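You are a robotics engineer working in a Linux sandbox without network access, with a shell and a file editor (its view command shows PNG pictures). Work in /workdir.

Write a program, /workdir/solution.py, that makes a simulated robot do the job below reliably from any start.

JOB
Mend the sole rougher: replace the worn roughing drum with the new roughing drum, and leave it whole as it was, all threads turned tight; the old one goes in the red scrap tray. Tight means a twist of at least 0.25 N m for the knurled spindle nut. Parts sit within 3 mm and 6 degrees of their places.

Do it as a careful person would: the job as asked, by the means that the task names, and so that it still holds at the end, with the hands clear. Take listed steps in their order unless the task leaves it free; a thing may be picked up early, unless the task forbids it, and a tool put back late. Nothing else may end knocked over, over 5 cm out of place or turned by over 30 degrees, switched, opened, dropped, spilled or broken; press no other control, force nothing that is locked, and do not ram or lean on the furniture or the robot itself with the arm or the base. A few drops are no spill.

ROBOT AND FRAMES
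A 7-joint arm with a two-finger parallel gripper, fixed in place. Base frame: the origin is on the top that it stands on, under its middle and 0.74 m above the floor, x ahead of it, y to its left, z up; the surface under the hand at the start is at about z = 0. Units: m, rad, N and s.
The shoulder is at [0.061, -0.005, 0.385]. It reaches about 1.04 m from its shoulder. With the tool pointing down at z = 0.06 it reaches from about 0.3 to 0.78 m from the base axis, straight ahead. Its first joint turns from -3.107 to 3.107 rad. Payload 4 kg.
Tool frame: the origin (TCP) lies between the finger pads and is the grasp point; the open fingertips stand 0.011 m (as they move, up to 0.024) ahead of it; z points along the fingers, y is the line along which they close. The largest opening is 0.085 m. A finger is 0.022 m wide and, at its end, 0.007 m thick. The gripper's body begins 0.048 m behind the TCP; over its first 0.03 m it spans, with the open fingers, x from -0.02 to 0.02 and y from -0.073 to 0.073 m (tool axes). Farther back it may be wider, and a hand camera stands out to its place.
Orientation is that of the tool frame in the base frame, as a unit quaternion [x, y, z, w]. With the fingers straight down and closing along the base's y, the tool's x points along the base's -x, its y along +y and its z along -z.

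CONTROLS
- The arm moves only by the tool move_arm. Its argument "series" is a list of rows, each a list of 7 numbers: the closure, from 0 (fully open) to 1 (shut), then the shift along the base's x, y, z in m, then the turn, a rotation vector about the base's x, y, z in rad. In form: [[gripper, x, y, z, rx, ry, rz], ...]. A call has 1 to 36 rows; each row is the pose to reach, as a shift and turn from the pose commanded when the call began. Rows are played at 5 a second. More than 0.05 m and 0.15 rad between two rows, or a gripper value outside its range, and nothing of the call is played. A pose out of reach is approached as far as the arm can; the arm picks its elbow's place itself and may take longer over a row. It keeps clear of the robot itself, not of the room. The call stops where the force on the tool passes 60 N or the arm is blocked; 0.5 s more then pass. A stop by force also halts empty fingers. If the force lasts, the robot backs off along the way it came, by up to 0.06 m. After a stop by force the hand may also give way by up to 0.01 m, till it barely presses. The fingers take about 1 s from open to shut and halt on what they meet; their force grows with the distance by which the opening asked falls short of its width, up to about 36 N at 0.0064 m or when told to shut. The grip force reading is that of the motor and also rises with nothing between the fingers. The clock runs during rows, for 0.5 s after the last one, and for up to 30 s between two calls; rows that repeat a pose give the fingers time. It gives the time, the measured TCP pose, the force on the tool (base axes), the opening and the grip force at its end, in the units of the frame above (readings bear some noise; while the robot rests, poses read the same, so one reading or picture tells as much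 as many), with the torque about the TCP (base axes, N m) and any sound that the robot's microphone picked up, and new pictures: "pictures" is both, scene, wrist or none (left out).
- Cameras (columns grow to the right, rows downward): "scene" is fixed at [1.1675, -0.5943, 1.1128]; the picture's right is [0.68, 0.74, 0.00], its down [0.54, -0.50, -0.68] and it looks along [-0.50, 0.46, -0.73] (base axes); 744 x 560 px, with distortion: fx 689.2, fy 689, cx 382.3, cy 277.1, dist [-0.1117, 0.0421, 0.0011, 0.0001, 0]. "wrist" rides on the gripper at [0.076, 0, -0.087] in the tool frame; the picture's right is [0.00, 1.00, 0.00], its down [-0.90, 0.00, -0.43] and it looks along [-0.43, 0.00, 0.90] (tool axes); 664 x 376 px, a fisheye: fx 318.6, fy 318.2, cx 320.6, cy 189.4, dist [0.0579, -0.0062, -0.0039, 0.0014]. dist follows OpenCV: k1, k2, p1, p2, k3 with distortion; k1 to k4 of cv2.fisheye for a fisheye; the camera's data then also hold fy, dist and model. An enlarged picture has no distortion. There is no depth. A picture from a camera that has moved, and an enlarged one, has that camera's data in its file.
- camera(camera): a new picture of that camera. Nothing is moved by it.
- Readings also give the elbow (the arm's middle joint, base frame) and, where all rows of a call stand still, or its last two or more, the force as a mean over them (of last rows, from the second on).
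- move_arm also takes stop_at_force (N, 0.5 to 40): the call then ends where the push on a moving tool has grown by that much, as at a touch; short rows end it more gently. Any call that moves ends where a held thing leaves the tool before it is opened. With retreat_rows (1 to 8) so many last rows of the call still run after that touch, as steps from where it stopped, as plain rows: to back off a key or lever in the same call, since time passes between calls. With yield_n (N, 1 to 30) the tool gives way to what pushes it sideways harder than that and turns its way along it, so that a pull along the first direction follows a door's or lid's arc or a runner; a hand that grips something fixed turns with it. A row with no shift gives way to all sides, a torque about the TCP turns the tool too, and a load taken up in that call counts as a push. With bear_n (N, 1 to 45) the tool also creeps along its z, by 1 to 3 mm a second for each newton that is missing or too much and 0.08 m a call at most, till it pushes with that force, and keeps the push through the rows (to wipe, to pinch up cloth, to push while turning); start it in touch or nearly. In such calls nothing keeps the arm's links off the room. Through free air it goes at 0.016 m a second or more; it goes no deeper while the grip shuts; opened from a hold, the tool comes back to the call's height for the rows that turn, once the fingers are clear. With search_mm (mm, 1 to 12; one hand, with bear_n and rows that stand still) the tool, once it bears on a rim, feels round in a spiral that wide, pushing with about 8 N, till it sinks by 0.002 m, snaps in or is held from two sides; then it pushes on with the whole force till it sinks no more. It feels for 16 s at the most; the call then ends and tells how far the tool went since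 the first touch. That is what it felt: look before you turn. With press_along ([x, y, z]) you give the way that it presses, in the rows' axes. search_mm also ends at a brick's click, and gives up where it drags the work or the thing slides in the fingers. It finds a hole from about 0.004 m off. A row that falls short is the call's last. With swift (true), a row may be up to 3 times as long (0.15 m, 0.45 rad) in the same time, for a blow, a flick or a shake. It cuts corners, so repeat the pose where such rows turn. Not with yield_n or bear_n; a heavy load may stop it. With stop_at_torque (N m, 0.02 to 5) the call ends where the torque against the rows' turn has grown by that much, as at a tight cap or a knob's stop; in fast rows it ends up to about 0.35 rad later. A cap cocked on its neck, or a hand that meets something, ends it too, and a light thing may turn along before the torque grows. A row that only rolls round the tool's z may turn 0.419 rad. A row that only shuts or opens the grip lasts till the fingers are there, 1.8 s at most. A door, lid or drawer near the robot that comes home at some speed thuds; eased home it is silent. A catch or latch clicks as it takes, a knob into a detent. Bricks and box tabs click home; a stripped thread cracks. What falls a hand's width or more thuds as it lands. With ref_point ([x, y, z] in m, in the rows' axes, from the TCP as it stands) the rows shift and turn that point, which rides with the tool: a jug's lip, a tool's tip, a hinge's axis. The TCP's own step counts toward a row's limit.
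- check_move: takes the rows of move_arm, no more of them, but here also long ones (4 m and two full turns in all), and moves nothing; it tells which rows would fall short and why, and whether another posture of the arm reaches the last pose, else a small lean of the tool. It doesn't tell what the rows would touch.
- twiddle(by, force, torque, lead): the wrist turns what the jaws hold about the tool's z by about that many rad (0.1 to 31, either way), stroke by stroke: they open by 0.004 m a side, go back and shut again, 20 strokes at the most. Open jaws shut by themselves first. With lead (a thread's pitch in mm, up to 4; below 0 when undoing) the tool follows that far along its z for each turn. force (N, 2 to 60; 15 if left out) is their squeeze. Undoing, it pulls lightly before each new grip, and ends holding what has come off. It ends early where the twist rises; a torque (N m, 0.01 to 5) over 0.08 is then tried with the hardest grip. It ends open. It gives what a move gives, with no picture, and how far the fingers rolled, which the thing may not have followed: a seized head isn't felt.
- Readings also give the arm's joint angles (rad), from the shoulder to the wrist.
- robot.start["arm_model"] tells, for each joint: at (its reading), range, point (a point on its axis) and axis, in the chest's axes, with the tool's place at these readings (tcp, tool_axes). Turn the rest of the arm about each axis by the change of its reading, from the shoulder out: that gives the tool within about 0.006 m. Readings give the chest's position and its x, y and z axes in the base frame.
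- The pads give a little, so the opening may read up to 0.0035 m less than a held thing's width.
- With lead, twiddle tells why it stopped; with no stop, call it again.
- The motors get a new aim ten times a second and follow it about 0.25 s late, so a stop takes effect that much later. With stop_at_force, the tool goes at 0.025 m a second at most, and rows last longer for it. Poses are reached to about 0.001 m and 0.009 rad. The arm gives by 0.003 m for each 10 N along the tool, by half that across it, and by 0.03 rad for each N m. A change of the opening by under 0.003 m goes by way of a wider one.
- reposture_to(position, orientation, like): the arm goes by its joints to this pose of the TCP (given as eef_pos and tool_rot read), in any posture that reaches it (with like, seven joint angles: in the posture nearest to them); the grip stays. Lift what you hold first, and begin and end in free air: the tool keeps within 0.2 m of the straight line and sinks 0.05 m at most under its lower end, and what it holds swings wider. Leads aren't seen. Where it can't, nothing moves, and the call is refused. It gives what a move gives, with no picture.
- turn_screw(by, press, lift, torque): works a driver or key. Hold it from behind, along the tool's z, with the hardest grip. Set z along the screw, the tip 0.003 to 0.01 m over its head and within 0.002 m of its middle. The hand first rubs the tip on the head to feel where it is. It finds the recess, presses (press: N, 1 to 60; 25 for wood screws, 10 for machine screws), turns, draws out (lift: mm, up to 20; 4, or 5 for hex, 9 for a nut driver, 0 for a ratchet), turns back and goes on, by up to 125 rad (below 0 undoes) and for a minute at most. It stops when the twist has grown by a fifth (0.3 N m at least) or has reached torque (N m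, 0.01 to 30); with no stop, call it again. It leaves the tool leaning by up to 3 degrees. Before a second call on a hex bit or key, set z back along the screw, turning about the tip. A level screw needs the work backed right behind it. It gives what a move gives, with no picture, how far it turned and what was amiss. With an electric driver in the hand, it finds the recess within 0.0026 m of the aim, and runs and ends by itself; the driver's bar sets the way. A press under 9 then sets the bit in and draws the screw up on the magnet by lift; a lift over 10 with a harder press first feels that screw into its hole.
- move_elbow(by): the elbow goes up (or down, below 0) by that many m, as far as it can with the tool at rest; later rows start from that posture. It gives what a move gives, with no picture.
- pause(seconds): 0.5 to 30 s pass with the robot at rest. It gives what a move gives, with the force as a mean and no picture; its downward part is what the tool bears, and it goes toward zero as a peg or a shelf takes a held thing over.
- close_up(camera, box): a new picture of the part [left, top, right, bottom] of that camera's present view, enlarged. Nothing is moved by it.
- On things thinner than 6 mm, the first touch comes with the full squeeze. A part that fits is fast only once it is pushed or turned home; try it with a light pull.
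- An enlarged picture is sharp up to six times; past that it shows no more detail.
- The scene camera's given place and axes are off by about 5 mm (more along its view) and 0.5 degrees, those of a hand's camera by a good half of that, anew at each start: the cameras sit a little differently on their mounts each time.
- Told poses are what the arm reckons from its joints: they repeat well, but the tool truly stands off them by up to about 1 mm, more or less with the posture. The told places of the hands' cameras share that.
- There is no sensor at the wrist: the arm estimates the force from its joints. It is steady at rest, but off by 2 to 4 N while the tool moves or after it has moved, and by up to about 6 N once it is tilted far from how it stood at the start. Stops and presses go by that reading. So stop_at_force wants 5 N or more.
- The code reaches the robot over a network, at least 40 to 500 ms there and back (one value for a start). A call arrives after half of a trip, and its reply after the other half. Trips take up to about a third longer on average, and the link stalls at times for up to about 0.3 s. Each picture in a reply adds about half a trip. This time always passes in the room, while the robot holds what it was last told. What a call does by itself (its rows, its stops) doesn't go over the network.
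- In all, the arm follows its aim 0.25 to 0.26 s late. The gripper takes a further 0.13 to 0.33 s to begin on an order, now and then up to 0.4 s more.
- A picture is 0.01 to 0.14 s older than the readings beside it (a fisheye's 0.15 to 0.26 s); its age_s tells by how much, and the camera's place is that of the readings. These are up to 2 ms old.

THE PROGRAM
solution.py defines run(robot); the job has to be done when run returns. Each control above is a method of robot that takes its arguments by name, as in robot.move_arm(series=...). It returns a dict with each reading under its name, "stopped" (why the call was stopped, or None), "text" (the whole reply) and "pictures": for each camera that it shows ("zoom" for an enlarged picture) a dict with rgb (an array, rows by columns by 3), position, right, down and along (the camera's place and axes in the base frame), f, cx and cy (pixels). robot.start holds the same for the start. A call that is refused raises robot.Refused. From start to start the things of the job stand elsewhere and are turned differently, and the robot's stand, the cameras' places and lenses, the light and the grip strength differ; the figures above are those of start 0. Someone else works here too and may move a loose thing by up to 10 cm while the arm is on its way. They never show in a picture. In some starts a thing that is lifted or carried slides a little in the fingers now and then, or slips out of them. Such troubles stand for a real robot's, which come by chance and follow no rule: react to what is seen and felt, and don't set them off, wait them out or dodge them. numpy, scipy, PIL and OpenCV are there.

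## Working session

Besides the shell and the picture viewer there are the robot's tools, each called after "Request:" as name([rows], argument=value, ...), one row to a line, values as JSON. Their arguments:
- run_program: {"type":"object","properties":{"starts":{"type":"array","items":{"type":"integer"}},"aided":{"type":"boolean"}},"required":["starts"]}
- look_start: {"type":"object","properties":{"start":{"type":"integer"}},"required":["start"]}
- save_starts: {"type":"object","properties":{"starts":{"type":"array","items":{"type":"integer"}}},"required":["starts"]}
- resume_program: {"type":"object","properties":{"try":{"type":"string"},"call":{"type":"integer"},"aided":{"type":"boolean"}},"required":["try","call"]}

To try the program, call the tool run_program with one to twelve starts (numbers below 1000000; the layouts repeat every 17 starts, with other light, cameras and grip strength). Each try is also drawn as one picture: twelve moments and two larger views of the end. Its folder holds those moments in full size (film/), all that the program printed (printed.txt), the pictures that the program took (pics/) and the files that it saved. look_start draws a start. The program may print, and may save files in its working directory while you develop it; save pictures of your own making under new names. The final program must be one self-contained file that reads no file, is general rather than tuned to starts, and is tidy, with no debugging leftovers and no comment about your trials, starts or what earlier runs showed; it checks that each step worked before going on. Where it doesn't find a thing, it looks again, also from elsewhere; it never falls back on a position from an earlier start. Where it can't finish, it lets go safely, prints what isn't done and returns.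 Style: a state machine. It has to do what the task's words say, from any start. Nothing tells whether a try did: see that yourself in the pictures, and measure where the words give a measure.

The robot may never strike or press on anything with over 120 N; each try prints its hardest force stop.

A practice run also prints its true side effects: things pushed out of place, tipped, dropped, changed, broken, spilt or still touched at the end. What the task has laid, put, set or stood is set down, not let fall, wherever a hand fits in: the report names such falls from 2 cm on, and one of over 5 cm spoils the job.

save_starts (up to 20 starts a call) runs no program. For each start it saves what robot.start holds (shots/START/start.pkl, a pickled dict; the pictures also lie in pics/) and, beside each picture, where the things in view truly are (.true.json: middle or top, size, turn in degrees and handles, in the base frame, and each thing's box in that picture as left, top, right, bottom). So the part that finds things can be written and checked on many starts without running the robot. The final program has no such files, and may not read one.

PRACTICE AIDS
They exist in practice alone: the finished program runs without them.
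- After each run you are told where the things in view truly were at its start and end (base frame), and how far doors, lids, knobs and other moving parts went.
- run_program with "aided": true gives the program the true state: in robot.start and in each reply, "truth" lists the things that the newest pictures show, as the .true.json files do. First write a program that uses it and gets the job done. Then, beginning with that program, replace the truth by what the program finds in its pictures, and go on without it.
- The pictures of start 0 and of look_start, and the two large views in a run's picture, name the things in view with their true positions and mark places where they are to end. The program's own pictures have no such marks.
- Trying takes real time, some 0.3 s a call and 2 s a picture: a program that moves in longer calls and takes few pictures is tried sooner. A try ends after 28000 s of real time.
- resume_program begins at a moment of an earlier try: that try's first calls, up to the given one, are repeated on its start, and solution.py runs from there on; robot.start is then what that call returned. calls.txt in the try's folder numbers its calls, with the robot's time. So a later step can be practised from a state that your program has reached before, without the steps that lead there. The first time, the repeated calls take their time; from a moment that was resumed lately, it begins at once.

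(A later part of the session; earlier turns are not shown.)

```bash
cd /workdir; cat dev/c_sight.py
```

```text
# ---------------------------------------------------------------- seeing

def look_up(image, pixels):
    columns, rows = (np.clip(pixels[..., k] + 0.5, 0, image.shape[1 - k] - 1).astype(int) for k in (0, 1))
    return image[rows, columns]


class View:
    """One picture with its camera; a picture from the wrist also knows where the fingers hide things."""

    def __init__(self, picture, gains, tool=None, opening=None, mount=np.eye(4)):
        self.lens, self.pose, self.grains = picture, frame(picture["position"]), {}
        axes = np.column_stack([picture[name] for name in ("right", "down", "along")])
        self.pose[:3, :3] = Rotation.from_matrix(axes).as_matrix()
        self.pose = self.pose @ mount
        image = cv2.GaussianBlur(np.asarray(picture["rgb"], np.float32), (0, 0), 0.6)
        self.slopes = [cv2.Scharr(image, -1, *axis) / 32 for axis in ((1, 0), (0, 1))]
        self.open = np.zeros(image.shape[:2], np.uint8)
        self.open[3:-3, 3:-3] = 1
        if tool is not None:
            self.mask_fingers(tool, opening)
        self.image = cv2.GaussianBlur(image, (0, 0), 0.8) / 255
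        self.sort_colours(gains)

    def sort_colours(self, gains):
        """Gives each pixel one bit for each colour that it has, once the gains have evened out the camera's cast."""
        shades = cv2.cvtColor(np.float32((self.image * gains).clip(0, min(1, *gains))), cv2.COLOR_RGB2HSV)
        shades[..., 0] = (shades[..., 0] + 30) % 360 - 30
        self.colours = sum((cv2.inRange(shades, *np.transpose(ranges)) & self.open).astype(int) << bit
                           for bit, ranges in enumerate(COLOURS.values()))

    def mask_fingers(self, tool, opening):
        half, tip = opening / 2, fingertip(opening)
        for sign in (-1, 1):
            for box in (((-0.012, 0.012), (half - 0.0005, half + 0.009), (tip - 0.040, tip + 0.001)),
                        ((-0.016, 0.016), (half + 0.004, half + 0.018), (tip - 0.050, tip - 0.014)),
                        ((-0.022, 0.022), (half / 2 - 0.005, half / 2 + 0.055), (-0.060, tip - 0.040))):
                corners = np.array(list(itertools.product(*box))) * (1, sign, 1)
                hull = cv2.convexHull(self.project(apply(tool, corners)).round().astype(np.int32))
                cv2.fillConvexPoly(self.open, hull, 0)

    def project(self, points, mount=np.eye(4)):
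        local = apply(inverse(self.pose @ mount), points)
        depth = np.maximum(local[..., 2], 1e-4)
        x, y = local[..., 0] / depth, local[..., 1] / depth
        square, k = x * x + y * y, self.lens["dist"]
        if self.lens["model"] == "fisheye":
            radius = np.sqrt(square) + 1e-9
            angle = np.arctan(radius)
            scale = angle * np.polyval([*k[::-1], 1], angle * angle) / radius
            x, y = x * scale, y * scale
        else:
            square = np.minimum(square, 1.0)
            scale = np.polyval([k[4], k[1], k[0], 1], square)
            x, y = (x * scale + 2 * k[2] * x * y + k[3] * (square + 2 * x * x),
                    y * scale + 2 * k[3] * x * y + k[2] * (square + 2 * y * y))
        return np.stack([self.lens["f"] * x + self.lens["cx"], self.lens["fy"] * y + self.lens["cy"]], -1)

    def grain(self, blur):
        """The direction of the picture's edges, as a complex number at twice the angle of their normal."""
        if blur not in self.grains:
            dx, dy = self.slopes
            xx, xy, yy = (cv2.GaussianBlur((a * b).sum(-1) * self.open, (0, 0), blur)
                          for a, b in ((dx, dx), (dx, dy), (dy, dy)))
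            self.grains[blur] = (xx - yy + 2j * xy) / (xx + yy + 60 / blur) * self.open
        return self.grains[blur]

    def scan(self, shape, pose, steps):
        """Tries the pose on a grid spanned by two steps; gives the best agreement of edges and colours, and where."""
        grid = np.array(list(itertools.product(range(-SCAN, SCAN + 1), repeat=2)))

        def pixels(points):
            at = self.project(apply(pose, points) + np.vstack([np.zeros(3), steps])[:, None])
            return at[0] + np.tensordot(grid, at[1:] - at[0], 1)

        eye = apply(inverse(pose), self.pose[:3, 3])
        patches, colours = shape.patches_facing(eye)
        colour = (look_up(self.colours, pixels(patches)) >> colours & 1).mean(1) if len(patches) else np.ones(1)
        if colour.max() < 0.3:
            return 0.0, pose
        edges = shape.edges_facing(eye)
        edges = edges[::len(edges) // 120 + 1]
        edges = edges[~shape.hides(eye, edges[:, 0])]
        if not len(edges):
            return 0.0, pose
        at, ahead = (self.project(apply(pose, edges[:, 0] + share * edges[:, 1])) for share in (0, 1e-4))
        direction = np.exp(-2j * np.angle((ahead - at) @ (1, 1j)))
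        stride = np.linalg.norm(steps[0]) * self.lens["f"] / np.linalg.norm(eye - shape.middle)
        grain = look_up(self.grain(float(np.clip(round(0.7 * stride) / 2, 1, 4))), pixels(edges[:, 0]))
        score = -(grain * direction).real.mean(1) * np.minimum(0.3 + colour, 1)
        return score.max(), shifted(pose, grid[score.argmax()] @ steps)

    def match(self, shape, pose, others, reach, mount):
        """For the shape's visible edge samples: the sample, its normal in the picture, the nearest edge, its merit."""
        edges = shape.edges_facing(apply(inverse(pose), self.pose[:3, 3]))
        world = apply(pose, edges[:, 0])
        pixels = self.project(world, mount)
        along = self.project(world + 1e-4 * edges[:, 1] @ pose[:3, :3].T, mount) - pixels
        length = np.linalg.norm(along, axis=1)
        seen = (look_up(self.open, pixels) > 0) & (length > 0.25 * np.median(length))
        seen[seen] = ~hidden_by([(shape, pose), *others], self.pose[:3, 3], world[seen])
        if not seen.any():
            return np.zeros((0, 3)), np.zeros((0, 2)), np.zeros((0, 2)), np.zeros(0)
        pixels, along = pixels[seen], along[seen] / length[seen, None]
        normals = along[:, ::-1] * (1, -1)
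        steps = np.arange(-reach - 0.5, reach + 0.75, 0.5)
        probes = (pixels[:, None] + steps[:, None] * normals[:, None]).astype(np.float32)
        slopes = np.stack([cv2.remap(slope, probes, None, cv2.INTER_CUBIC) for slope in self.slopes], -1)
        across, askew = ((np.einsum("nsck,nk->nsc", slopes, way) ** 2).sum(-1) for way in (normals, along))
        strength = np.sqrt(np.maximum(across - 2 * askew, 0))
        before, middle, after = strength[:, :-2], strength[:, 1:-1], strength[:, 2:]
        merit = (middle >= before) * (middle > after) * middle / (middle + 8) * look_up(self.open, probes[:, 1:-1])
        best = np.argmax(merit * np.exp(-(steps[1:-1] / reach) ** 2), 1)
        before, middle, after, merit = (rows[np.arange(len(best)), best] for rows in (before, middle, after, merit))
        offsets = steps[1:-1][best] + np.clip((after - before) / (4 * (2 * middle - before - after) + 1e-6), -0.5, 0.5)
        return edges[seen, 0], normals, pixels + offsets[:, None] * normals, merit

    def colour_share(self, shape, pose, others):
        """How well the least fitting of the shape's colours shows where it should."""
        patches, colours = shape.patches_facing(apply(inverse(pose), self.pose[:3, 3]))
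        world = apply(pose, patches)
        seen = look_up(self.open, self.project(world)) > 0
        seen &= ~hidden_by([(shape, pose), *others], self.pose[:3, 3], world)
        hits = look_up(self.colours, self.project(world)) >> colours & 1
        shares = [hits[seen & (colours == bit)] for bit in set(colours)]
        return min([share.mean() for share in shares if len(share) > 2], default=0.5)


SCAN = 7  # grid steps to either side in one scan
NEAREST, FARTHEST = 0.19, 1.02  # from the robot's axis
Sighting = collections.namedtuple("Sighting", "rating pose mount")


def fit(shape, pose, views, doubt, others=(), mount_doubt=(0,) * 6, reaches=(5, 3, 2, 2)):
    """Pulls a shape's edges onto those in the views. The doubts are those of the pose, along and about the
    shape's own axes, and of the camera's mount. The rating tells how much of the shape was then seen."""
    doubt = np.r_[doubt, mount_doubt]
    free, change = np.flatnonzero(doubt), np.zeros(12)

    def changed(change):
        return (pose @ frame(shape.middle + change[:3], change[3:6]) @ frame(-shape.middle),
                frame(change[6:9], change[9:]))

    def misses(change):
        moved, mount = changed(change)
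        return np.concatenate([((view.project(apply(moved, points), mount) - found) * normals).sum(1)
                               for view, (points, normals, found, _) in zip(views, matches)])

    for reach in reaches:
        moved, mount = changed(change)
        matches = [view.match(shape, moved, others, reach, mount) for view in views]
        merit = np.concatenate([match[3] for match in matches])
        if len(merit) < 20:
            return Sighting(0.0, pose, np.eye(4))
        miss, step = misses(change), np.zeros(len(free))
        slope = np.column_stack([(misses(change + 1e-6 * np.eye(12)[k]) - miss) / 1e-6 for k in free])
        for _ in range(6):
            weight = merit / (1 + ((miss + slope @ step) / (0.4 * reach)) ** 2) ** 2
            step = -np.linalg.solve((slope.T * weight) @ slope + np.diag(doubt[free] ** -2.0),
                                    (slope.T * weight) @ miss + change[free] / doubt[free] ** 2)
        change[free] += step
    moved, mount = changed(change)
    met = np.minimum(2.5 * merit, 1) * np.exp(-(miss + slope @ step) ** 2)
    seen = np.array([len(match[3]) for match in matches])
    due = np.array([len(shape.edges_facing(apply(inverse(moved), view.pose[:3, 3]))) for view in views])
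    colour = np.average([view.colour_share(shape, moved, others) for view in views], weights=seen)
    return Sighting(met.mean() * min((seen / due).max() / 0.45, 1) * min(0.2 + 1.3 * colour, 1), moved, mount)


def best_of(sightings):
    return max(sightings, key=lambda sighting: sighting.rating, default=Sighting(0.0, None, None))


def scan_step(shape):
    return np.clip(shape.radius / 12, 0.0015, 0.008)


def turns_of(shape, period=2 * np.pi):
    """Turns about the vertical, so close that a scan at one of them meets the shape's edges."""
    count = max(1, int(np.ceil(period * shape.radius / (2.5 * scan_step(shape)))))
    return [upright(0, 0, 0, period * k / count) for k in range(count)]


def candidates(shape, views, stances, around, extent, doubt, others=()):
    """The likeliest sightings of a shape in one of some stances (poses over the origin) within a level square."""
    step = scan_step(shape)
    count = int(np.ceil(extent / ((2 * SCAN + 1) * step) - 0.5))
    cells = np.array(list(itertools.product(range(-count, count + 1), repeat=2))) * (2 * SCAN + 1) * step + around[:2]
    reach = np.linalg.norm(cells, axis=1)
    cells = cells[(reach > NEAREST) & (reach < FARTHEST)]
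    middles = np.column_stack([cells, np.full(len(cells), apply(stances[0], shape.middle)[2])])
    scans = []
    for view in views:
        gaps = cv2.distanceTransform(1 - (view.colours >> shape.colours[-1] & 1).astype(np.uint8), cv2.DIST_L2, 3)
        size = (SCAN * step + shape.radius / 2) * view.lens["f"] / np.linalg.norm(middles - view.pose[:3, 3], axis=1)
        pixels = view.project(middles)
        inside = ((pixels > -size[:, None]) & (pixels < np.add(view.open.shape[::-1], size[:, None]))).all(1)
        corners = middles[:, None] + np.pad(oblong(SCAN * step, SCAN * step), ((0, 0), (0, 1)))
        hidden = hidden_by(others, view.pose[:3, 3], corners.reshape(-1, 3)).reshape(-1, 4).all(1)
        likely = (look_up(gaps, pixels) < size) & ~hidden | (np.abs(cells - around[:2]).max(1) < step)
        for cell in cells[inside & likely]:
            tries = [view.scan(shape, shifted(stance, (*cell, 0)), step * np.eye(3)[:2]) for stance in stances]
            scans += sorted(tries, key=lambda scan: -scan[0])[:3 if count else None]
    scans.sort(key=lambda scan: -scan[0])
    poses = (pose for score, pose in scans if score > 0.1 and not overlaps(shape, pose, others))
    return [fit(shape, pose, views, doubt, others) for pose in itertools.islice(poses, 7 * len(views) + 1)]


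def search(*arguments):
    return best_of(candidates(*arguments))
```

```bash
cd /workdir; cat dev/d_arm.py
```

```text
# ---------------------------------------------------------------- the arm

SHOULDER = np.array([0.06, 0.0, 0.385])
UPPER_ARM, FOREARM, HAND = 0.4208, 0.3144, 0.3095
WIDEST = 0.085
HALF_TURN = frame(turn=(0, 0, np.pi))


class Setback(Exception):
    """A move or a look did not come out as planned."""


class Hindered(Setback):
    """The arm cannot get to a pose."""


class Dropped(Setback):
    """The held part has left the fingers."""


def azimuth(position):
    return np.arctan2(position[1] - SHOULDER[1], position[0] - SHOULDER[0])


def forearm_axes(joints):
    return frame(turn=(0, 0, joints[0])) @ frame(turn=(0, joints[1] + joints[3], 0))


def joints_for(tool):
    """The posture with the elbow straight above the line from shoulder to wrist."""
    wrist = tool[:3, 3] - HAND * tool[:3, 2] - SHOULDER
    bend = np.arccos(np.clip((wrist @ wrist - UPPER_ARM ** 2 - FOREARM ** 2) / (2 * UPPER_ARM * FOREARM), -1, 1))
    pitch = (np.arctan2(np.hypot(*wrist[:2]), wrist[2])
             - np.arctan2(FOREARM * np.sin(bend), UPPER_ARM + FOREARM * np.cos(bend)))
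    joints = np.array([np.arctan2(wrist[1], wrist[0]), pitch, 0, bend, 0, 0, 0])
    hand = (inverse(forearm_axes(joints)) @ tool @ HALF_TURN)[:3, :3]
    sign = 1 if hand[0, 2] >= 0 else -1
    joints[4:] = (-np.arctan2(sign * hand[1, 2], sign * hand[0, 2]), sign * np.arccos(np.clip(hand[2, 2], -1, 1)),
                  -np.arctan2(sign * hand[2, 1], -sign * hand[2, 0]))
    return joints


def tool_at(joints):
    elbow = frame(SHOULDER, (0, 0, joints[0])) @ frame(turn=(0, joints[1], 0)) @ frame(UPPER_ARM * UP)
    wrist = frame(elbow[:3, 3]) @ forearm_axes(joints) @ frame(FOREARM * UP, -joints[4] * UP)
    return wrist @ frame(turn=(0, joints[5], 0)) @ frame(HAND * UP, -joints[6] * UP) @ HALF_TURN


def slack(joints):
    """How far the posture keeps from the ends of the joints' travel."""
    return min(2.9 - abs(joints[0]), joints[3] - 0.2, 2.5 - joints[3], 1.98 - abs(joints[5]), 2.7 - abs(joints[6]))


def strain(tool):
    """What a pose costs the arm: a rolled, straight or overbent wrist, and joints near their ends."""
    joints = joints_for(tool)
    if slack(joints) < 0:
        return np.inf
    straight = max(0.0, 0.3 - joints[5])
    return (0.15 + straight) * abs(joints[6]) + 2 * straight + 5 * max(0.0, 0.2 - slack(joints))


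def hand_spheres(opening):
    """Spheres (x, y, z, radius) in the tool frame that cover fingers, palm, cameras and wrist."""
    tip, half = fingertip(opening), opening / 2
    side = [(x, half + 0.004, tip - back, 0.0045) for x in (-0.007, 0.007) for back in (0.004, 0.014, 0.024, 0.034)]
    side += [(0, half + 0.008, tip - 0.025, 0.009), (0, half + 0.013, tip - 0.045, 0.014),
             (0, half / 2 + 0.032, -0.045, 0.015), (0, 0.053, -0.068, 0.021), (0, 0.025, -0.068, 0.021),
             (0.055, 0.03, -0.155, 0.025), (-0.046, 0.008, -0.105, 0.018), (-0.046, 0.008, -0.125, 0.018)]
    wrist = [(0, 0, -back, 0.045) for back in np.arange(0.12, 0.33, 0.04)]
    return np.vstack([side, np.multiply(side, (1, -1, 1, 1)), (0, 0, -0.068, 0.02), (0.083, 0, -0.107, 0.025), wrist])


def backed(tool, by):
    return tool @ frame(-by * UP)


def gaps(tools, spheres, bodies):
    """For each sphere, and three more along the forearm, the least gap to the bodies over all the tool poses."""
    def centres(tool):
        forearm = backed(tool, HAND)[:3, 3] - np.outer((0.07, 0.14, 0.21), forearm_axes(joints_for(tool))[:3, 2])
        return np.vstack([apply(tool, spheres[:, :3]), forearm])

    return (distance_to(bodies, np.array(list(map(centres, tools)))) - np.r_[spheres[:, 3], [0.05] * 3]).min(0)


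def clearing_lift(tool, spheres, bodies):
    """By how much the hand has to be raised from a pose to keep well clear of the bodies."""
    for lift in np.arange(0, 0.35, 0.01):
        if gaps([raised(tool, lift)], spheres, bodies).min() > 0.02:
            return lift
    raise Hindered("there is no clear way")


def strides(start, end, stride=0.04):
    return max(np.linalg.norm(end[:3, 3] - start[:3, 3]) / stride, np.linalg.norm(turn_between(start, end)) / 0.135)


def steps_between(start, end, stride=0.04):
    count = max(1, int(np.ceil(strides(start, end, stride))))
    return [blend(start, end, k / count) for k in range(1, count + 1)]


class Arm:
    """Moves the tool to absolute poses, and notices when it falls short or loses what it holds."""

    def __init__(self, robot):
        self.robot, self.reading = robot, robot.start
        self.aim, self.width, self.mount = self.tool, WIDEST, np.eye(4)
        self.held_width, self.gains = None, {"wrist": np.ones(3), "scene": np.ones(3)}

    @property
    def tool(self):
        return frame(self.reading["eef_pos"], Rotation.from_quat(self.reading["tool_rot"]).as_rotvec())

    def view(self, camera="wrist"):
        hand = (self.tool, self.reading["opening"], self.mount) if camera == "wrist" else ()
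        return View(self.reading["pictures"][camera], self.gains[camera], *hand)

    def order(self, control, **arguments):
        """Calls a control of the robot; gives why it stopped."""
        self.reading = getattr(self.robot, control)(**arguments)
        stopped = self.reading["stopped"] or ""
        if self.held_width and ("left the tool" in stopped or self.reading["opening"] < self.held_width - 0.004):
            self.aim, self.held_width = self.tool, None
            raise Dropped("it has left the fingers")
        return stopped

    def rows(self, poses):
        return np.array([[1 - self.width / WIDEST, *(pose - self.aim)[:3, 3], *turn_between(self.aim, pose)]
                         for pose in poses]).tolist()

    def play(self, poses, **options):
        """Goes through the poses; tells whether a touch that was asked for ended the move."""
        while poses:
            batch, poses = poses[:20], poses[20:]
            stopped = self.order("move_arm", series=self.rows(batch), **options)
            if "as much as was asked" in stopped:
                way = (batch[-1] - self.aim)[:3, 3]
                self.aim = blend(self.aim, batch[-1], (self.tool - self.aim)[:3, 3] @ way / (way @ way))
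                return True
            if "left the tool" in stopped:  # it was being let go, so the rest of the way still holds
                self.aim = self.tool
                poses = batch[np.argmin([strides(self.aim, pose) for pose in batch]):] + poses
            elif stopped or "out of reach" in self.reading["text"]:
                self.aim = self.tool
                raise Hindered(stopped or "a pose is out of reach")
            else:
                self.aim = blend(batch[-1], self.tool, 0 if "stop_at_force" in options else 0.3)
        return False

    def line(self, target, stride=0.03):
        self.play(steps_between(self.aim, target, stride))

    def press_to(self, target, force):
        """Creeps towards the target till the tool stops twice at one place; tells whether it met anything."""
        last = None
        for _ in range(8):
            if not self.play(steps_between(self.aim, target, 0.005), stop_at_force=force):
                return False
            here = self.aim[:3, 3]
            if np.linalg.norm(target[:3, 3] - here) < 0.011 or last is not None and np.linalg.norm(here - last) < 0.001:
                break
            last = here
        return True

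    def feel_down(self):
        """Bears on what stops the held part and feels round for the way on."""
        self.order("move_arm", series=self.rows([self.aim] * 3), bear_n=12, search_mm=5, press_along=[0, 0, -1])
        self.aim = self.tool

    def set_fingers(self, width):
        self.width, self.held_width = float(np.clip(width, 0, WIDEST)), None
        self.play([self.aim] * 3)

    def look(self, cameras="wrist"):
        self.play([self.aim] * 2, pictures=cameras)
        return self.view()

    def twiddle(self, **options):
        stopped = self.order("twiddle", **options)
        self.aim = self.tool
        return "" if "left the tool" in stopped else stopped

    def rise(self, height):
        """Goes straight up to a height, or as far towards it as the arm can."""
        if self.aim[2, 3] < height:
            with contextlib.suppress(Hindered):
                self.line(raised(self.aim, height - self.aim[2, 3]), 0.02)

    def unwind(self, height):
        """Rises into free air and takes the plain posture there."""
        self.rise(height)
        bearing = azimuth(self.aim[:3, 3])
        home = hand_pose((*(SHOULDER[:2] + 0.42 * np.array([np.cos(bearing), np.sin(bearing)])), height), bearing)
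        stopped = self.order("reposture_to", position=home[:3, 3].tolist(), like=joints_for(home).tolist(),
                             orientation=Rotation.from_matrix(home[:3, :3]).as_quat().tolist())
        self.aim = self.tool if stopped else home

    def route(self, target, spheres, bodies):
        """The way to the target by the joints, arched just so high that it keeps clear of the bodies."""
        angles, start, end = self.reading["joint angles"], joints_for(self.aim), joints_for(target)
        start[6] += 2 * np.pi * round((angles[4] + angles[6] - start[4] - start[6]) / (2 * np.pi))
        knots = [tool_at(joints) for joints in np.linspace(start, end, 9)]
        count = int(sum(map(strides, knots, knots[1:])) / 0.85) + 2
        knots = [self.aim, *(tool_at(joints) for joints in np.linspace(start, end, count)[1:-1]), target]
        needs = np.array([clearing_lift(knot, spheres, bodies) for knot in knots])
        peak = max(knot[2, 3] + need for knot, need in zip(knots, needs))
        lifts = [min(needs[:k + 2].max(), needs[max(k - 1, 0):].max(), peak - knots[k][2, 3]) for k in range(count)]
        arch = list(map(raised, knots, lifts))
        if slack(end) < 0 or any(not 0.2 < joints_for(pose)[3] < 2.5 for pose, lift in zip(arch, lifts) if lift):
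            raise Hindered("there is no way within reach")
        legs = [leg for leg in itertools.pairwise([self.aim, *arch, target]) if strides(*leg) > 0.001]
        return [pose for leg in legs for pose in steps_between(*leg, 0.018 if self.held_width else 0.04)]

    def follow(self, poses):
        """Goes along a way through free air. Rolling the hand swings the elbow out, so that is raised in between."""
        for stretch in np.array_split(poses, len(poses) // 14 + 1):
            self.play(list(stretch))
            angles = self.reading["joint angles"]
            if abs(angles[2] * np.sin(angles[1])) > 0.45:
                self.order("move_elbow", by=0.3)

    def travel(self, target, bodies, load=np.zeros((0, 3))):
        """Takes the hand, with a load given as points in the tool frame, to a pose in free air."""
        spheres = np.vstack([hand_spheres(max(self.width, self.reading["opening"])),
                             np.column_stack([load, np.full(len(load), -0.006)])])
        height = 0.38 + load[:, 2].max(initial=0)
        angles = self.reading["joint angles"]
        if not self.held_width and (abs(angles[2]) > 1.2 or abs(angles[4]) > 1.9):
            self.unwind(height)
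        try:
            self.follow(self.route(target, spheres, bodies))
        except Hindered:
            self.unwind(height)
            self.follow(self.route(target, spheres, bodies))
```

```bash
cd /workdir; sed -n 1,370p dev/e_job.py
```

```text
# ---------------------------------------------------------------- the parts and how they are held

Hold = collections.namedtuple("Hold", "centre width floor headings")
Grasp = collections.namedtuple("Grasp", "cost tool pose hold")
ALL_ROUND = np.arange(24) * np.pi / 12
SQUEEZE = 0.0055
PITCH, THREAD_START = 1.75, 0.138
SNUG, FIRM = 0.35, 1.2  # twists at which screwing stops; the fingers slip on the nut before the second one
TILT_RANGE = (-0.8, 1.05)


@dataclasses.dataclass(eq=False)
class Part:
    name: str
    shape: Shape
    seat: float  # height of its foot on the machine
    holds: list  # the usual one first; the fingertips keep above a hold's floor
    period: float = 0.0  # the least turn about its axis after which it looks the same; 0 for a round part
    tilt: float = 0.0  # the hand's usual tilt, which keeps the palm off the spindle
    reversible: bool = False


guard = Part("guard", GUARD, GUARD_SEAT, [Hold((0, 0.012, 0.137), 0.014, 0.130, (0, np.pi)),
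                                         Hold((0, 0.012, 0.137), 0.042, 0.130, (np.pi / 2, -np.pi / 2))], 2 * np.pi)
nut = Part("spindle nut", NUT, 0.128, [Hold((0, 0, 0.011), 0.036, 0.003, ALL_ROUND)], np.pi / 5)
flange = Part("clamp flange", FLANGE, 0.116, [Hold((0, 0, 0.006), 0.0405, 0.002, ALL_ROUND)], reversible=True)
brush = Part("brass brush", BRUSH, 0.092, [Hold((0, 0, 0.018), 0.0343, 0.0135, ALL_ROUND),
                                           Hold((0, 0, 0.006), 0.070, 0.002, ALL_ROUND)])
spacer = Part("spacer", SPACER, 0.078, [Hold((0, 0, 0.007), 0.0285, 0.002, ALL_ROUND)], reversible=True)
worn_drum, new_drum = (
    Part(name, shape, 0.042, [Hold((0, 0, 0.018), 0.0507, 0.005, ALL_ROUND)], tilt=0.61, reversible=True)
    for name, shape in (("worn drum", WORN_DRUM), ("new drum", NEW_DRUM)))

ASIDE, IN_TRAY, SEATED = "laid aside", "put in the scrap tray", "fitted to the machine"
STACK = [spacer, brush, flange, nut, guard]
STEPS = [*((part, ASIDE) for part in reversed(STACK)), (worn_drum, IN_TRAY),
         *((part, SEATED) for part in [new_drum, *STACK])]

LEVEL = (0.01, 0.01, 0.001, 0, 0, 0.15)
LOOSE = (0.01, 0.01, 0.01, 0.15, 0.15, 0.15)
GRIPPED = (0.001, 0.001, 0.002, 0.015, 0.015, 0.1)
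GLIMPSED, SEEN, PLAIN = 0.33, 0.42, 0.6  # ratings of a sighting
BENCH = np.mgrid[-0.45:0.45:0.01, -0.32:0.2:0.01, :1].squeeze(-1).T  # spots on the table, in the machine's frame


def hand_on(hold, heading, tilt):
    """The tool's pose in the frame of a part that it grips."""
    tool = frame(hold.centre) @ backed(hand_pose((0, 0, 0), heading, tilt), fingertip(hold.width) - hold.width / 7)
    return raised(tool, hold.floor - lowest_fingertip(tool, hold)) if abs(tilt) < 1.1 else tool


def opening_for(hold):
    return min(WIDEST, hold.width + 0.018)


def lowest_fingertip(tool, hold):
    corners = [(x, y, fingertip(hold.width)) for x in (-0.011, 0.011) for y in (-hold.width / 2, hold.width / 2)]
    return apply(tool, corners)[:, 2].min()


def bottom_of(part, pose):
    return apply(pose, part.shape.points)[:, 2].min()


def turned_over(part, pose):
    return pose @ frame(part.shape.middle, (np.pi, 0, 0)) @ frame(-part.shape.middle)


def swivelled(pose, pivot, turn):
    return frame(pivot, turn) @ frame(-pivot) @ pose


def stances(part, leans, level):
    """The ways in which a part may rest on a level, at some leans of its axis, with its middle over the origin."""
    poses = []
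    for lean in leans:
        if part.reversible and lean > np.pi / 2:
            continue
        steep = abs(np.sin(lean)) < 0.01
        rolls = np.arange(8) * np.pi / 4 if part is guard and not steep else [0]
        period = part.period if steep else np.pi if part.reversible and lean == np.pi / 2 else 2 * np.pi
        for turn, roll in itertools.product(turns_of(part.shape, period), rolls):
            pose = turn @ frame(turn=(0, lean, 0)) @ upright(0, 0, 0, roll) @ frame(-part.shape.middle)
            poses.append(raised(pose, level - bottom_of(part, pose)))
    return poses


# ---------------------------------------------------------------- the job

State = enum.Enum("State", "SURVEY CHOOSE APPROACH GRASP UNSCREW LIFT CARRY LOWER SCREW RELEASE "
                           "HUNT GIVE_UP FINISH DONE")


class Mending:
    """The state machine: each state is the method of its name, and gives the next state."""

    def __init__(self, robot):
        self.arm = Arm(robot)
        self.steps = list(STEPS)
        self.machine = self.tray = self.leaflet = None
        self.scene_shift = np.eye(4)
        self.spots = self.room = None  # places on the table, and how much bare table lies round each
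        self.places = {}  # where each part was last seen or put
        self.grip = self.held = None  # the chosen grasp, and the part's pose in the tool frame while it is held
        self.goal = self.setting = None  # where the held part is going, and the pose that it is to have there
        self.failures = []  # tool poses that did not work in this step
        self.troubles, self.tight, self.fallen = 0, False, False

    @property
    def part(self):
        return self.steps[0][0]

    def run(self):
        state = State.SURVEY
        while state is not State.DONE:
            try:
                state = getattr(self, state.name.lower())()
            except (Setback, self.arm.robot.Refused) as setback:
                state = self.recover(state, setback)

    def recover(self, state, setback):
        print(f"{state.name.lower()} ({self.part.name if self.steps else 'end'}): {setback}")
        self.troubles += 1
        if state in (State.GIVE_UP, State.FINISH):
            return State.FINISH if state is State.GIVE_UP else State.DONE
        if isinstance(setback, Dropped):
            self.places[self.part], self.held, self.fallen = self.arm.tool @ self.held, None, True
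        if isinstance(setback, Hindered) and state in (State.APPROACH, State.GRASP):
            self.failures.append(self.grip.tool)
        if self.troubles > 10:
            return State.GIVE_UP
        if state is State.SURVEY:
            return State.SURVEY
        return State.HUNT if self.held is None else State.LIFT

    # ------------------------------------------------------------ what is where

    def bodies(self, without=None):
        fixed = [(BASE, self.machine), (SPINDLE, self.machine), (WALLS, self.machine), (ROBOT_STAND, np.eye(4)),
                 (TRAY_WALLS, self.tray), (LEAFLET_STAND, self.leaflet)]
        loose = [(part.shape, pose) for part, pose in self.places.items() if part is not without]
        return [(shape, pose) for shape, pose in fixed + loose if pose is not None]

    def on_axis(self, pose):
        return apart(pose, self.machine) < 0.005 and pose[2, 3] > 0.025 and lean_of(pose) < 0.3

    def achieved(self, part, goal):
        pose = self.places[part]
        if goal == IN_TRAY:
            middle = apply(inverse(self.tray) @ pose, part.shape.middle)
            return np.abs(middle[:2]).max() < 0.045 and middle[2] < 0.036
        if goal == ASIDE:
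            cramped = self.fallen and self.room_at(pose[None, :3, 3], part)[0] < -0.025
            return lean_of(pose) < 0.1 and pose[2, 3] < 0.003 and not cramped
        seat = raised(self.machine, part.seat)
        turned = abs(wrap(yaw_of(pose) - yaw_of(seat))) if part is guard else 0
        return (np.linalg.norm(pose[:3, 3] - seat[:3, 3]) < 0.003 and max(lean_of(pose), turned) < 0.07
                and (self.tight or part is not nut))

    def room_at(self, spots, part):
        """By how much the part, stood on each spot, would leave more room than the fingers need."""
        others = [body for body in self.bodies(part) if body[0] is not GUARD] + [(TRAY, self.tray)]
        room = distance_to(others, spots * (1, 1, 0) + 0.003 * UP)
        if part is not guard and guard in self.places:
            room = np.minimum(room, np.linalg.norm(spots[:, :2] - self.places[guard][:2, 3], axis=1) - 0.09)
        return room - self.footprint(part)

    @staticmethod
    def footprint(part):
        return 0.085 if part is guard else part.shape.points[:, 0].max() + 0.03

    def parking_spots(self, part):
        """Free places in easy reach, the best first: the tall guard keeps off the work, the rest off the edge."""
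        def away(place):
            return np.linalg.norm(self.spots[:, :2] - place[:2], axis=1)

        room = np.minimum(self.room - self.footprint(part), self.room_at(self.spots, part))
        reach, way = away(SHOULDER), away(self.machine[:, 3])
        merit = np.interp(room, (-0.1, 0, 0.015), (-3, 0, 0.15)) + np.minimum(self.room, 0.09)
        merit -= np.interp(reach, (0, 0.3, 0.37, 0.62, 0.68, 1), (6, 0.2, 0, 0, 0.2, 6))
        if part is guard:
            work = np.minimum(away(self.tray[:, 3]), away(self.places[new_drum][:, 3]))
            merit += 0.5 * np.minimum(work, 0.2) - 0.3 * np.abs(way - 0.3)
        else:
            merit += 0.4 * np.minimum(apply(inverse(self.machine), self.spots)[:, 1], 0) - 0.3 * way
        for _ in range(10):
            spot = self.spots[merit.argmax()]
            merit[away(spot) < 0.04] = -np.inf
            yield frame(spot)

    def table_votes(self, view):
        """For each spot: 1 where the view shows bare table, -2 where it shows something else, 0 where it is hidden."""
        pixels = view.project(self.spots)
        seen = look_up(view.open, pixels) * ~hidden_by(self.bodies(), view.pose[:3, 3], self.spots)
        return seen * (3.0 * (look_up(view.colours, pixels) >> list(COLOURS).index("table") & 1) - 2)

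    def balance(self, camera, views):
        """Finds a camera's colour cast and exposure from the way that it shows the table."""
        rgb = np.vstack([look_up(view.image, view.project(self.spots))[self.table_votes(view) > 0] for view in views])
        if len(rgb) > 50:
            self.arm.gains[camera] = TABLE_RGB / np.percentile(rgb, 40, axis=0)
        for view in views:
            view.sort_colours(self.arm.gains[camera])

    def map_table(self, views):
        """Finds how much bare table lies round each spot."""
        bare = sum(map(self.table_votes, views)).reshape(BENCH.shape[:2]) > 0
        self.room = 0.01 * cv2.distanceTransform(np.pad(np.uint8(bare), 1), cv2.DIST_L2, 5)[1:-1, 1:-1].ravel()

    # ------------------------------------------------------------ looking

    def travel(self, target):
        load = np.zeros((0, 3)) if self.held is None else apply(self.held, self.part.shape.points[::5])
        self.arm.travel(target, ON_TABLE + self.bodies(), load)

    def look_over(self, position, height, roll, cameras="wrist"):
        """A picture of a place from above, with the hand leant and drawn back no more than reach and room demand."""
        above, options = hand_pose((*position[:2], height), azimuth(position) + roll), []
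        for lean, axis, back in itertools.product((0, 0.25, 0.5, 0.75), circle(1, 8), (0, 0.1, 0.2)):
            tool = backed(swivelled(above, position * (1, 1, 0), np.r_[lean * axis, 0]), back)
            options.append((strain(tool) + 10 * lean + 40 * back, tool))
        for cost, tool in sorted(options, key=lambda option: option[0]):
            if cost < np.inf and gaps([tool], hand_spheres(WIDEST), ON_TABLE + self.bodies()).min() > 0.04:
                self.travel(tool)
                return self.arm.look(cameras)
        raise Hindered("there is no view of the place")

    def scene_view(self):
        view = self.arm.view("scene")
        view.pose = self.scene_shift @ view.pose
        return view

    def look_about(self, first):
        """Pictures from above one place on the bench after another, beginning with the given one."""
        if self.machine is None:
            way = first[:2] - SHOULDER[:2]
            places = [np.r_[SHOULDER[:2] + reach * way / np.linalg.norm(way), 0] for reach in (0.3, 0.55)]
        else:
            grid = apply(self.machine, list(itertools.product((-0.4, -0.14, 0.14, 0.42), (-0.1, 0.22), [0])))
            reach = np.linalg.norm((grid - SHOULDER)[:, :2], axis=1)
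            places = sorted(grid[(reach > 0.2) & (reach < 0.9)], key=lambda place: np.linalg.norm(place - first))
        for place in [first, *places]:
            with contextlib.suppress(Hindered):
                views = [self.look_over(place, 0.38, -1.2), self.look_over(place, 0.38, 1.2, "both")]
                yield place, views + [self.scene_view()]

    def find_machine(self):
        def batches():
            yield [self.arm.view(camera) for camera in ("scene", "wrist") if camera in self.arm.reading["pictures"]]
            yield from (views for _, views in self.look_about(self.arm.aim[:3, 3]))

        for views in batches():
            sighting = best_of(search(MACHINE, [view], turns_of(MACHINE), SHOULDER, 0.85, LEVEL) for view in views)
            if sighting.rating > SEEN:
                return sighting.pose
        raise Setback("the machine is nowhere to be seen")

    def calibrate(self, views):
        """Finds the machine's exact pose together with the error of the wrist camera's mount."""
        stance = upright(0, 0, 0, yaw_of(self.machine))
        seeming = [search(MACHINE, [view], [stance], self.machine[:3, 3], 0.02, LEVEL) for view in views]
        if min(sighting.rating for sighting in seeming) < 0.25:
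            raise Setback("the machine does not show from all sides")
        places = np.array([sighting.pose[:3, 3] * (1, 1, 0) for sighting in seeming])
        axes = np.array([np.hstack([np.eye(3), -view.pose[:3, :3]]) for view in views])
        solved = np.linalg.solve(np.einsum("vij,vik->jk", axes, axes) + np.diag([0, 0, 9, 0.1, 0.1, 0.1]),
                                 np.einsum("vij,vi->j", axes, places))
        for view in views:
            view.pose = view.pose @ frame(solved[3:])
        start = upright(*solved[:2], 0, yaw_of(seeming[0].pose))
        sighting = fit(MACHINE, start, views, (0.003, 0.003, 0.0003, 0, 0, 0.03), (),
                       (0.004,) * 3 + (0.006,) * 3, (6, 5, 4, 3, 2, 2))
        if sighting.rating < SEEN:
            raise Setback("the views of the machine do not agree")
        for view in views:
            view.pose = view.pose @ sighting.mount
        self.machine, self.arm.mount = sighting.pose, self.arm.mount @ frame(solved[3:]) @ sighting.mount

    def find_on_table(self, name, shape, turns, views, around):
        """Looks for a standing thing in the given pictures, and then from elsewhere."""
        others = [body for body in self.bodies() if body[0] is not TRAY_WALLS or shape is not TRAY]
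        for place, views in itertools.chain([(around, views)], self.look_about(around)):
            for batch in [views, *([view] for view in views)]:
                sighting = search(shape, batch, turns, place, 0.55, LEVEL, others)
                if sighting.rating > SEEN:
                    return sighting.pose
        raise Setback(f"the {name} is nowhere to be seen")

    def sight(self, view):
        """Looks for the part where it is believed to be, or as far from there as someone may have pushed it."""
        part, pose = self.part, self.places[self.part]
        standing, threaded = lean_of(pose) < 0.01, self.on_axis(pose)
        turns = turns_of(part.shape, part.period if standing and not (threaded and part is guard) else 0)
        stance = shifted(pose, -pose[:3, 3] * (1, 1, 0))
        doubt = (0.001, 0.001, 0.004, 0.02, 0.02, 0.15) if threaded else LEVEL if standing else np.divide(LOOSE, 4)
        if threaded:
            return best_of(fit(part.shape, pose @ turn, [view], doubt, self.bodies(part)) for turn in turns)
        for extent in (0.01, 0.13):
            sighting = search(part.shape, [view], [turn @ stance for turn in turns], pose[:3, 3], extent, doubt,
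                              self.bodies(part))
            if sighting.rating > 0.65:
                break
        return sighting

    def measure_held(self, view):
        """Finds how the part sits between the fingers now, as it may have slid down or swivelled; tells if it shows."""
        part, tool, centre = self.part, self.arm.tool, self.grip.hold.centre
        before, hinge = tool @ self.held, tool[:3, 1]
        pivot = apply(before, centre)

        def likelihood(sighting):
            rating, pose = sighting[:2]
            change = np.r_[apply(pose, centre) - pivot, turn_between(before, pose) @ hinge]
            return rating - 0.015 * np.sum((change / (0.003, 0.003, 0.01, 0.1)) ** 2)

        changes = itertools.product(turns_of(part.shape, part.period if part is nut else 0),
                                    np.linspace(-0.12, 0.12, 7 if part is guard else 3), np.linspace(-0.012, 0.004, 5))
        guesses = [raised(swivelled(before @ turn, pivot, by * hinge), rise) for turn, by, rise in changes]
        scans = sorted((view.scan(part.shape, pose, 0.0005 * tool[:3, :2].T) for pose in guesses), key=likelihood)
        poses = [before, *(pose for _, pose in scans[-6:])]
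        best = max((fit(part.shape, pose, [view], GRIPPED, self.bodies()) for pose in poses), key=likelihood)
        if best.rating > GLIMPSED:
            twist = 0 if part is guard else turn_between(before, best.pose) @ before[:3, 2]
            self.held = inverse(tool) @ best.pose @ frame(turn=-twist * UP)
        return best.rating

    def find_fallen(self, views, around, extent, guesses=()):
        """Sightings of the part in any position, the best first: on the table, the tray, the base or the spindle."""
        part, machine, others = self.part, self.machine[:3, 3], self.bodies(self.part)
        stacked = [bottom_of(other, pose) + 2 * other.shape.middle[2] for other, pose in self.places.items()
                   if other not in (part, guard) and self.on_axis(pose)]
        levels = [(0.0, around, extent), (0.015, self.tray[:3, 3], 0.06), (BLOCK_TOP, machine, 0.1),
                  *((level, machine, 0.03) for level in (max(stacked, default=new_drum.seat), SPINDLE_TOP))]
        levels = [(level, *min((around, extent), region, key=lambda square: square[1])) for level, *region in levels
                  if np.abs(region[0] - around)[:2].max() < extent + region[1]]
        found = [self.weighed(fit(part.shape, pose, views, LOOSE, others, reaches=(9, 6, 4, 3, 2, 2)))
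                 for pose in guesses]
        for leans in ((0, np.pi / 2, np.pi), np.radians((25, 55, 115, 150))):
            for level, *square in levels:
                found += map(self.weighed, candidates(part.shape, views, stances(part, leans, level), *square,
                                                      LOOSE, others))
            if best_of(found).rating > (0.7 if guesses else PLAIN):
                break
        return sorted(found, key=lambda sighting: -sighting.rating)

    def weighed(self, sighting):
        """The sighting, rated lower if the part would float in the air or be sunk into something."""
        shape, pose, others = self.part.shape, sighting.pose, self.bodies(self.part)
        supports = ON_TABLE + [body for body in others if body[0] not in (LEAFLET_STAND, ROBOT_STAND)]
        gap = distance_to(supports, apply(pose, shape.points)).min()
        credit = 1 if self.on_axis(pose) else np.interp(abs(gap), (0.005, 0.015), (1, 0.5))
        return sighting._replace(rating=0 if overlaps(shape, pose, others) else credit * sighting.rating)

    def leads(self, lost):
        """Poses in which the part seems to lie, as seen from high above: at most three new ones from each place."""
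        known = []
        for place, views in self.look_about(lost):
            enough = len(known) + 3
            for lead in self.find_fallen(views[:2], place, 0.35):
                middle = apply(lead.pose, self.part.shape.middle)
                fresh = all(np.linalg.norm(middle - other) > 0.015 for other in known)
                if fresh and lead.rating > 0.3 and len(known) < enough:
                    known.append(middle)
                    yield lead.pose

    def examine(self, pose):
        """Looks from close by and from three sides at where the part seems to lie."""
        part, middle = self.part, apply(pose, self.part.shape.middle)
```

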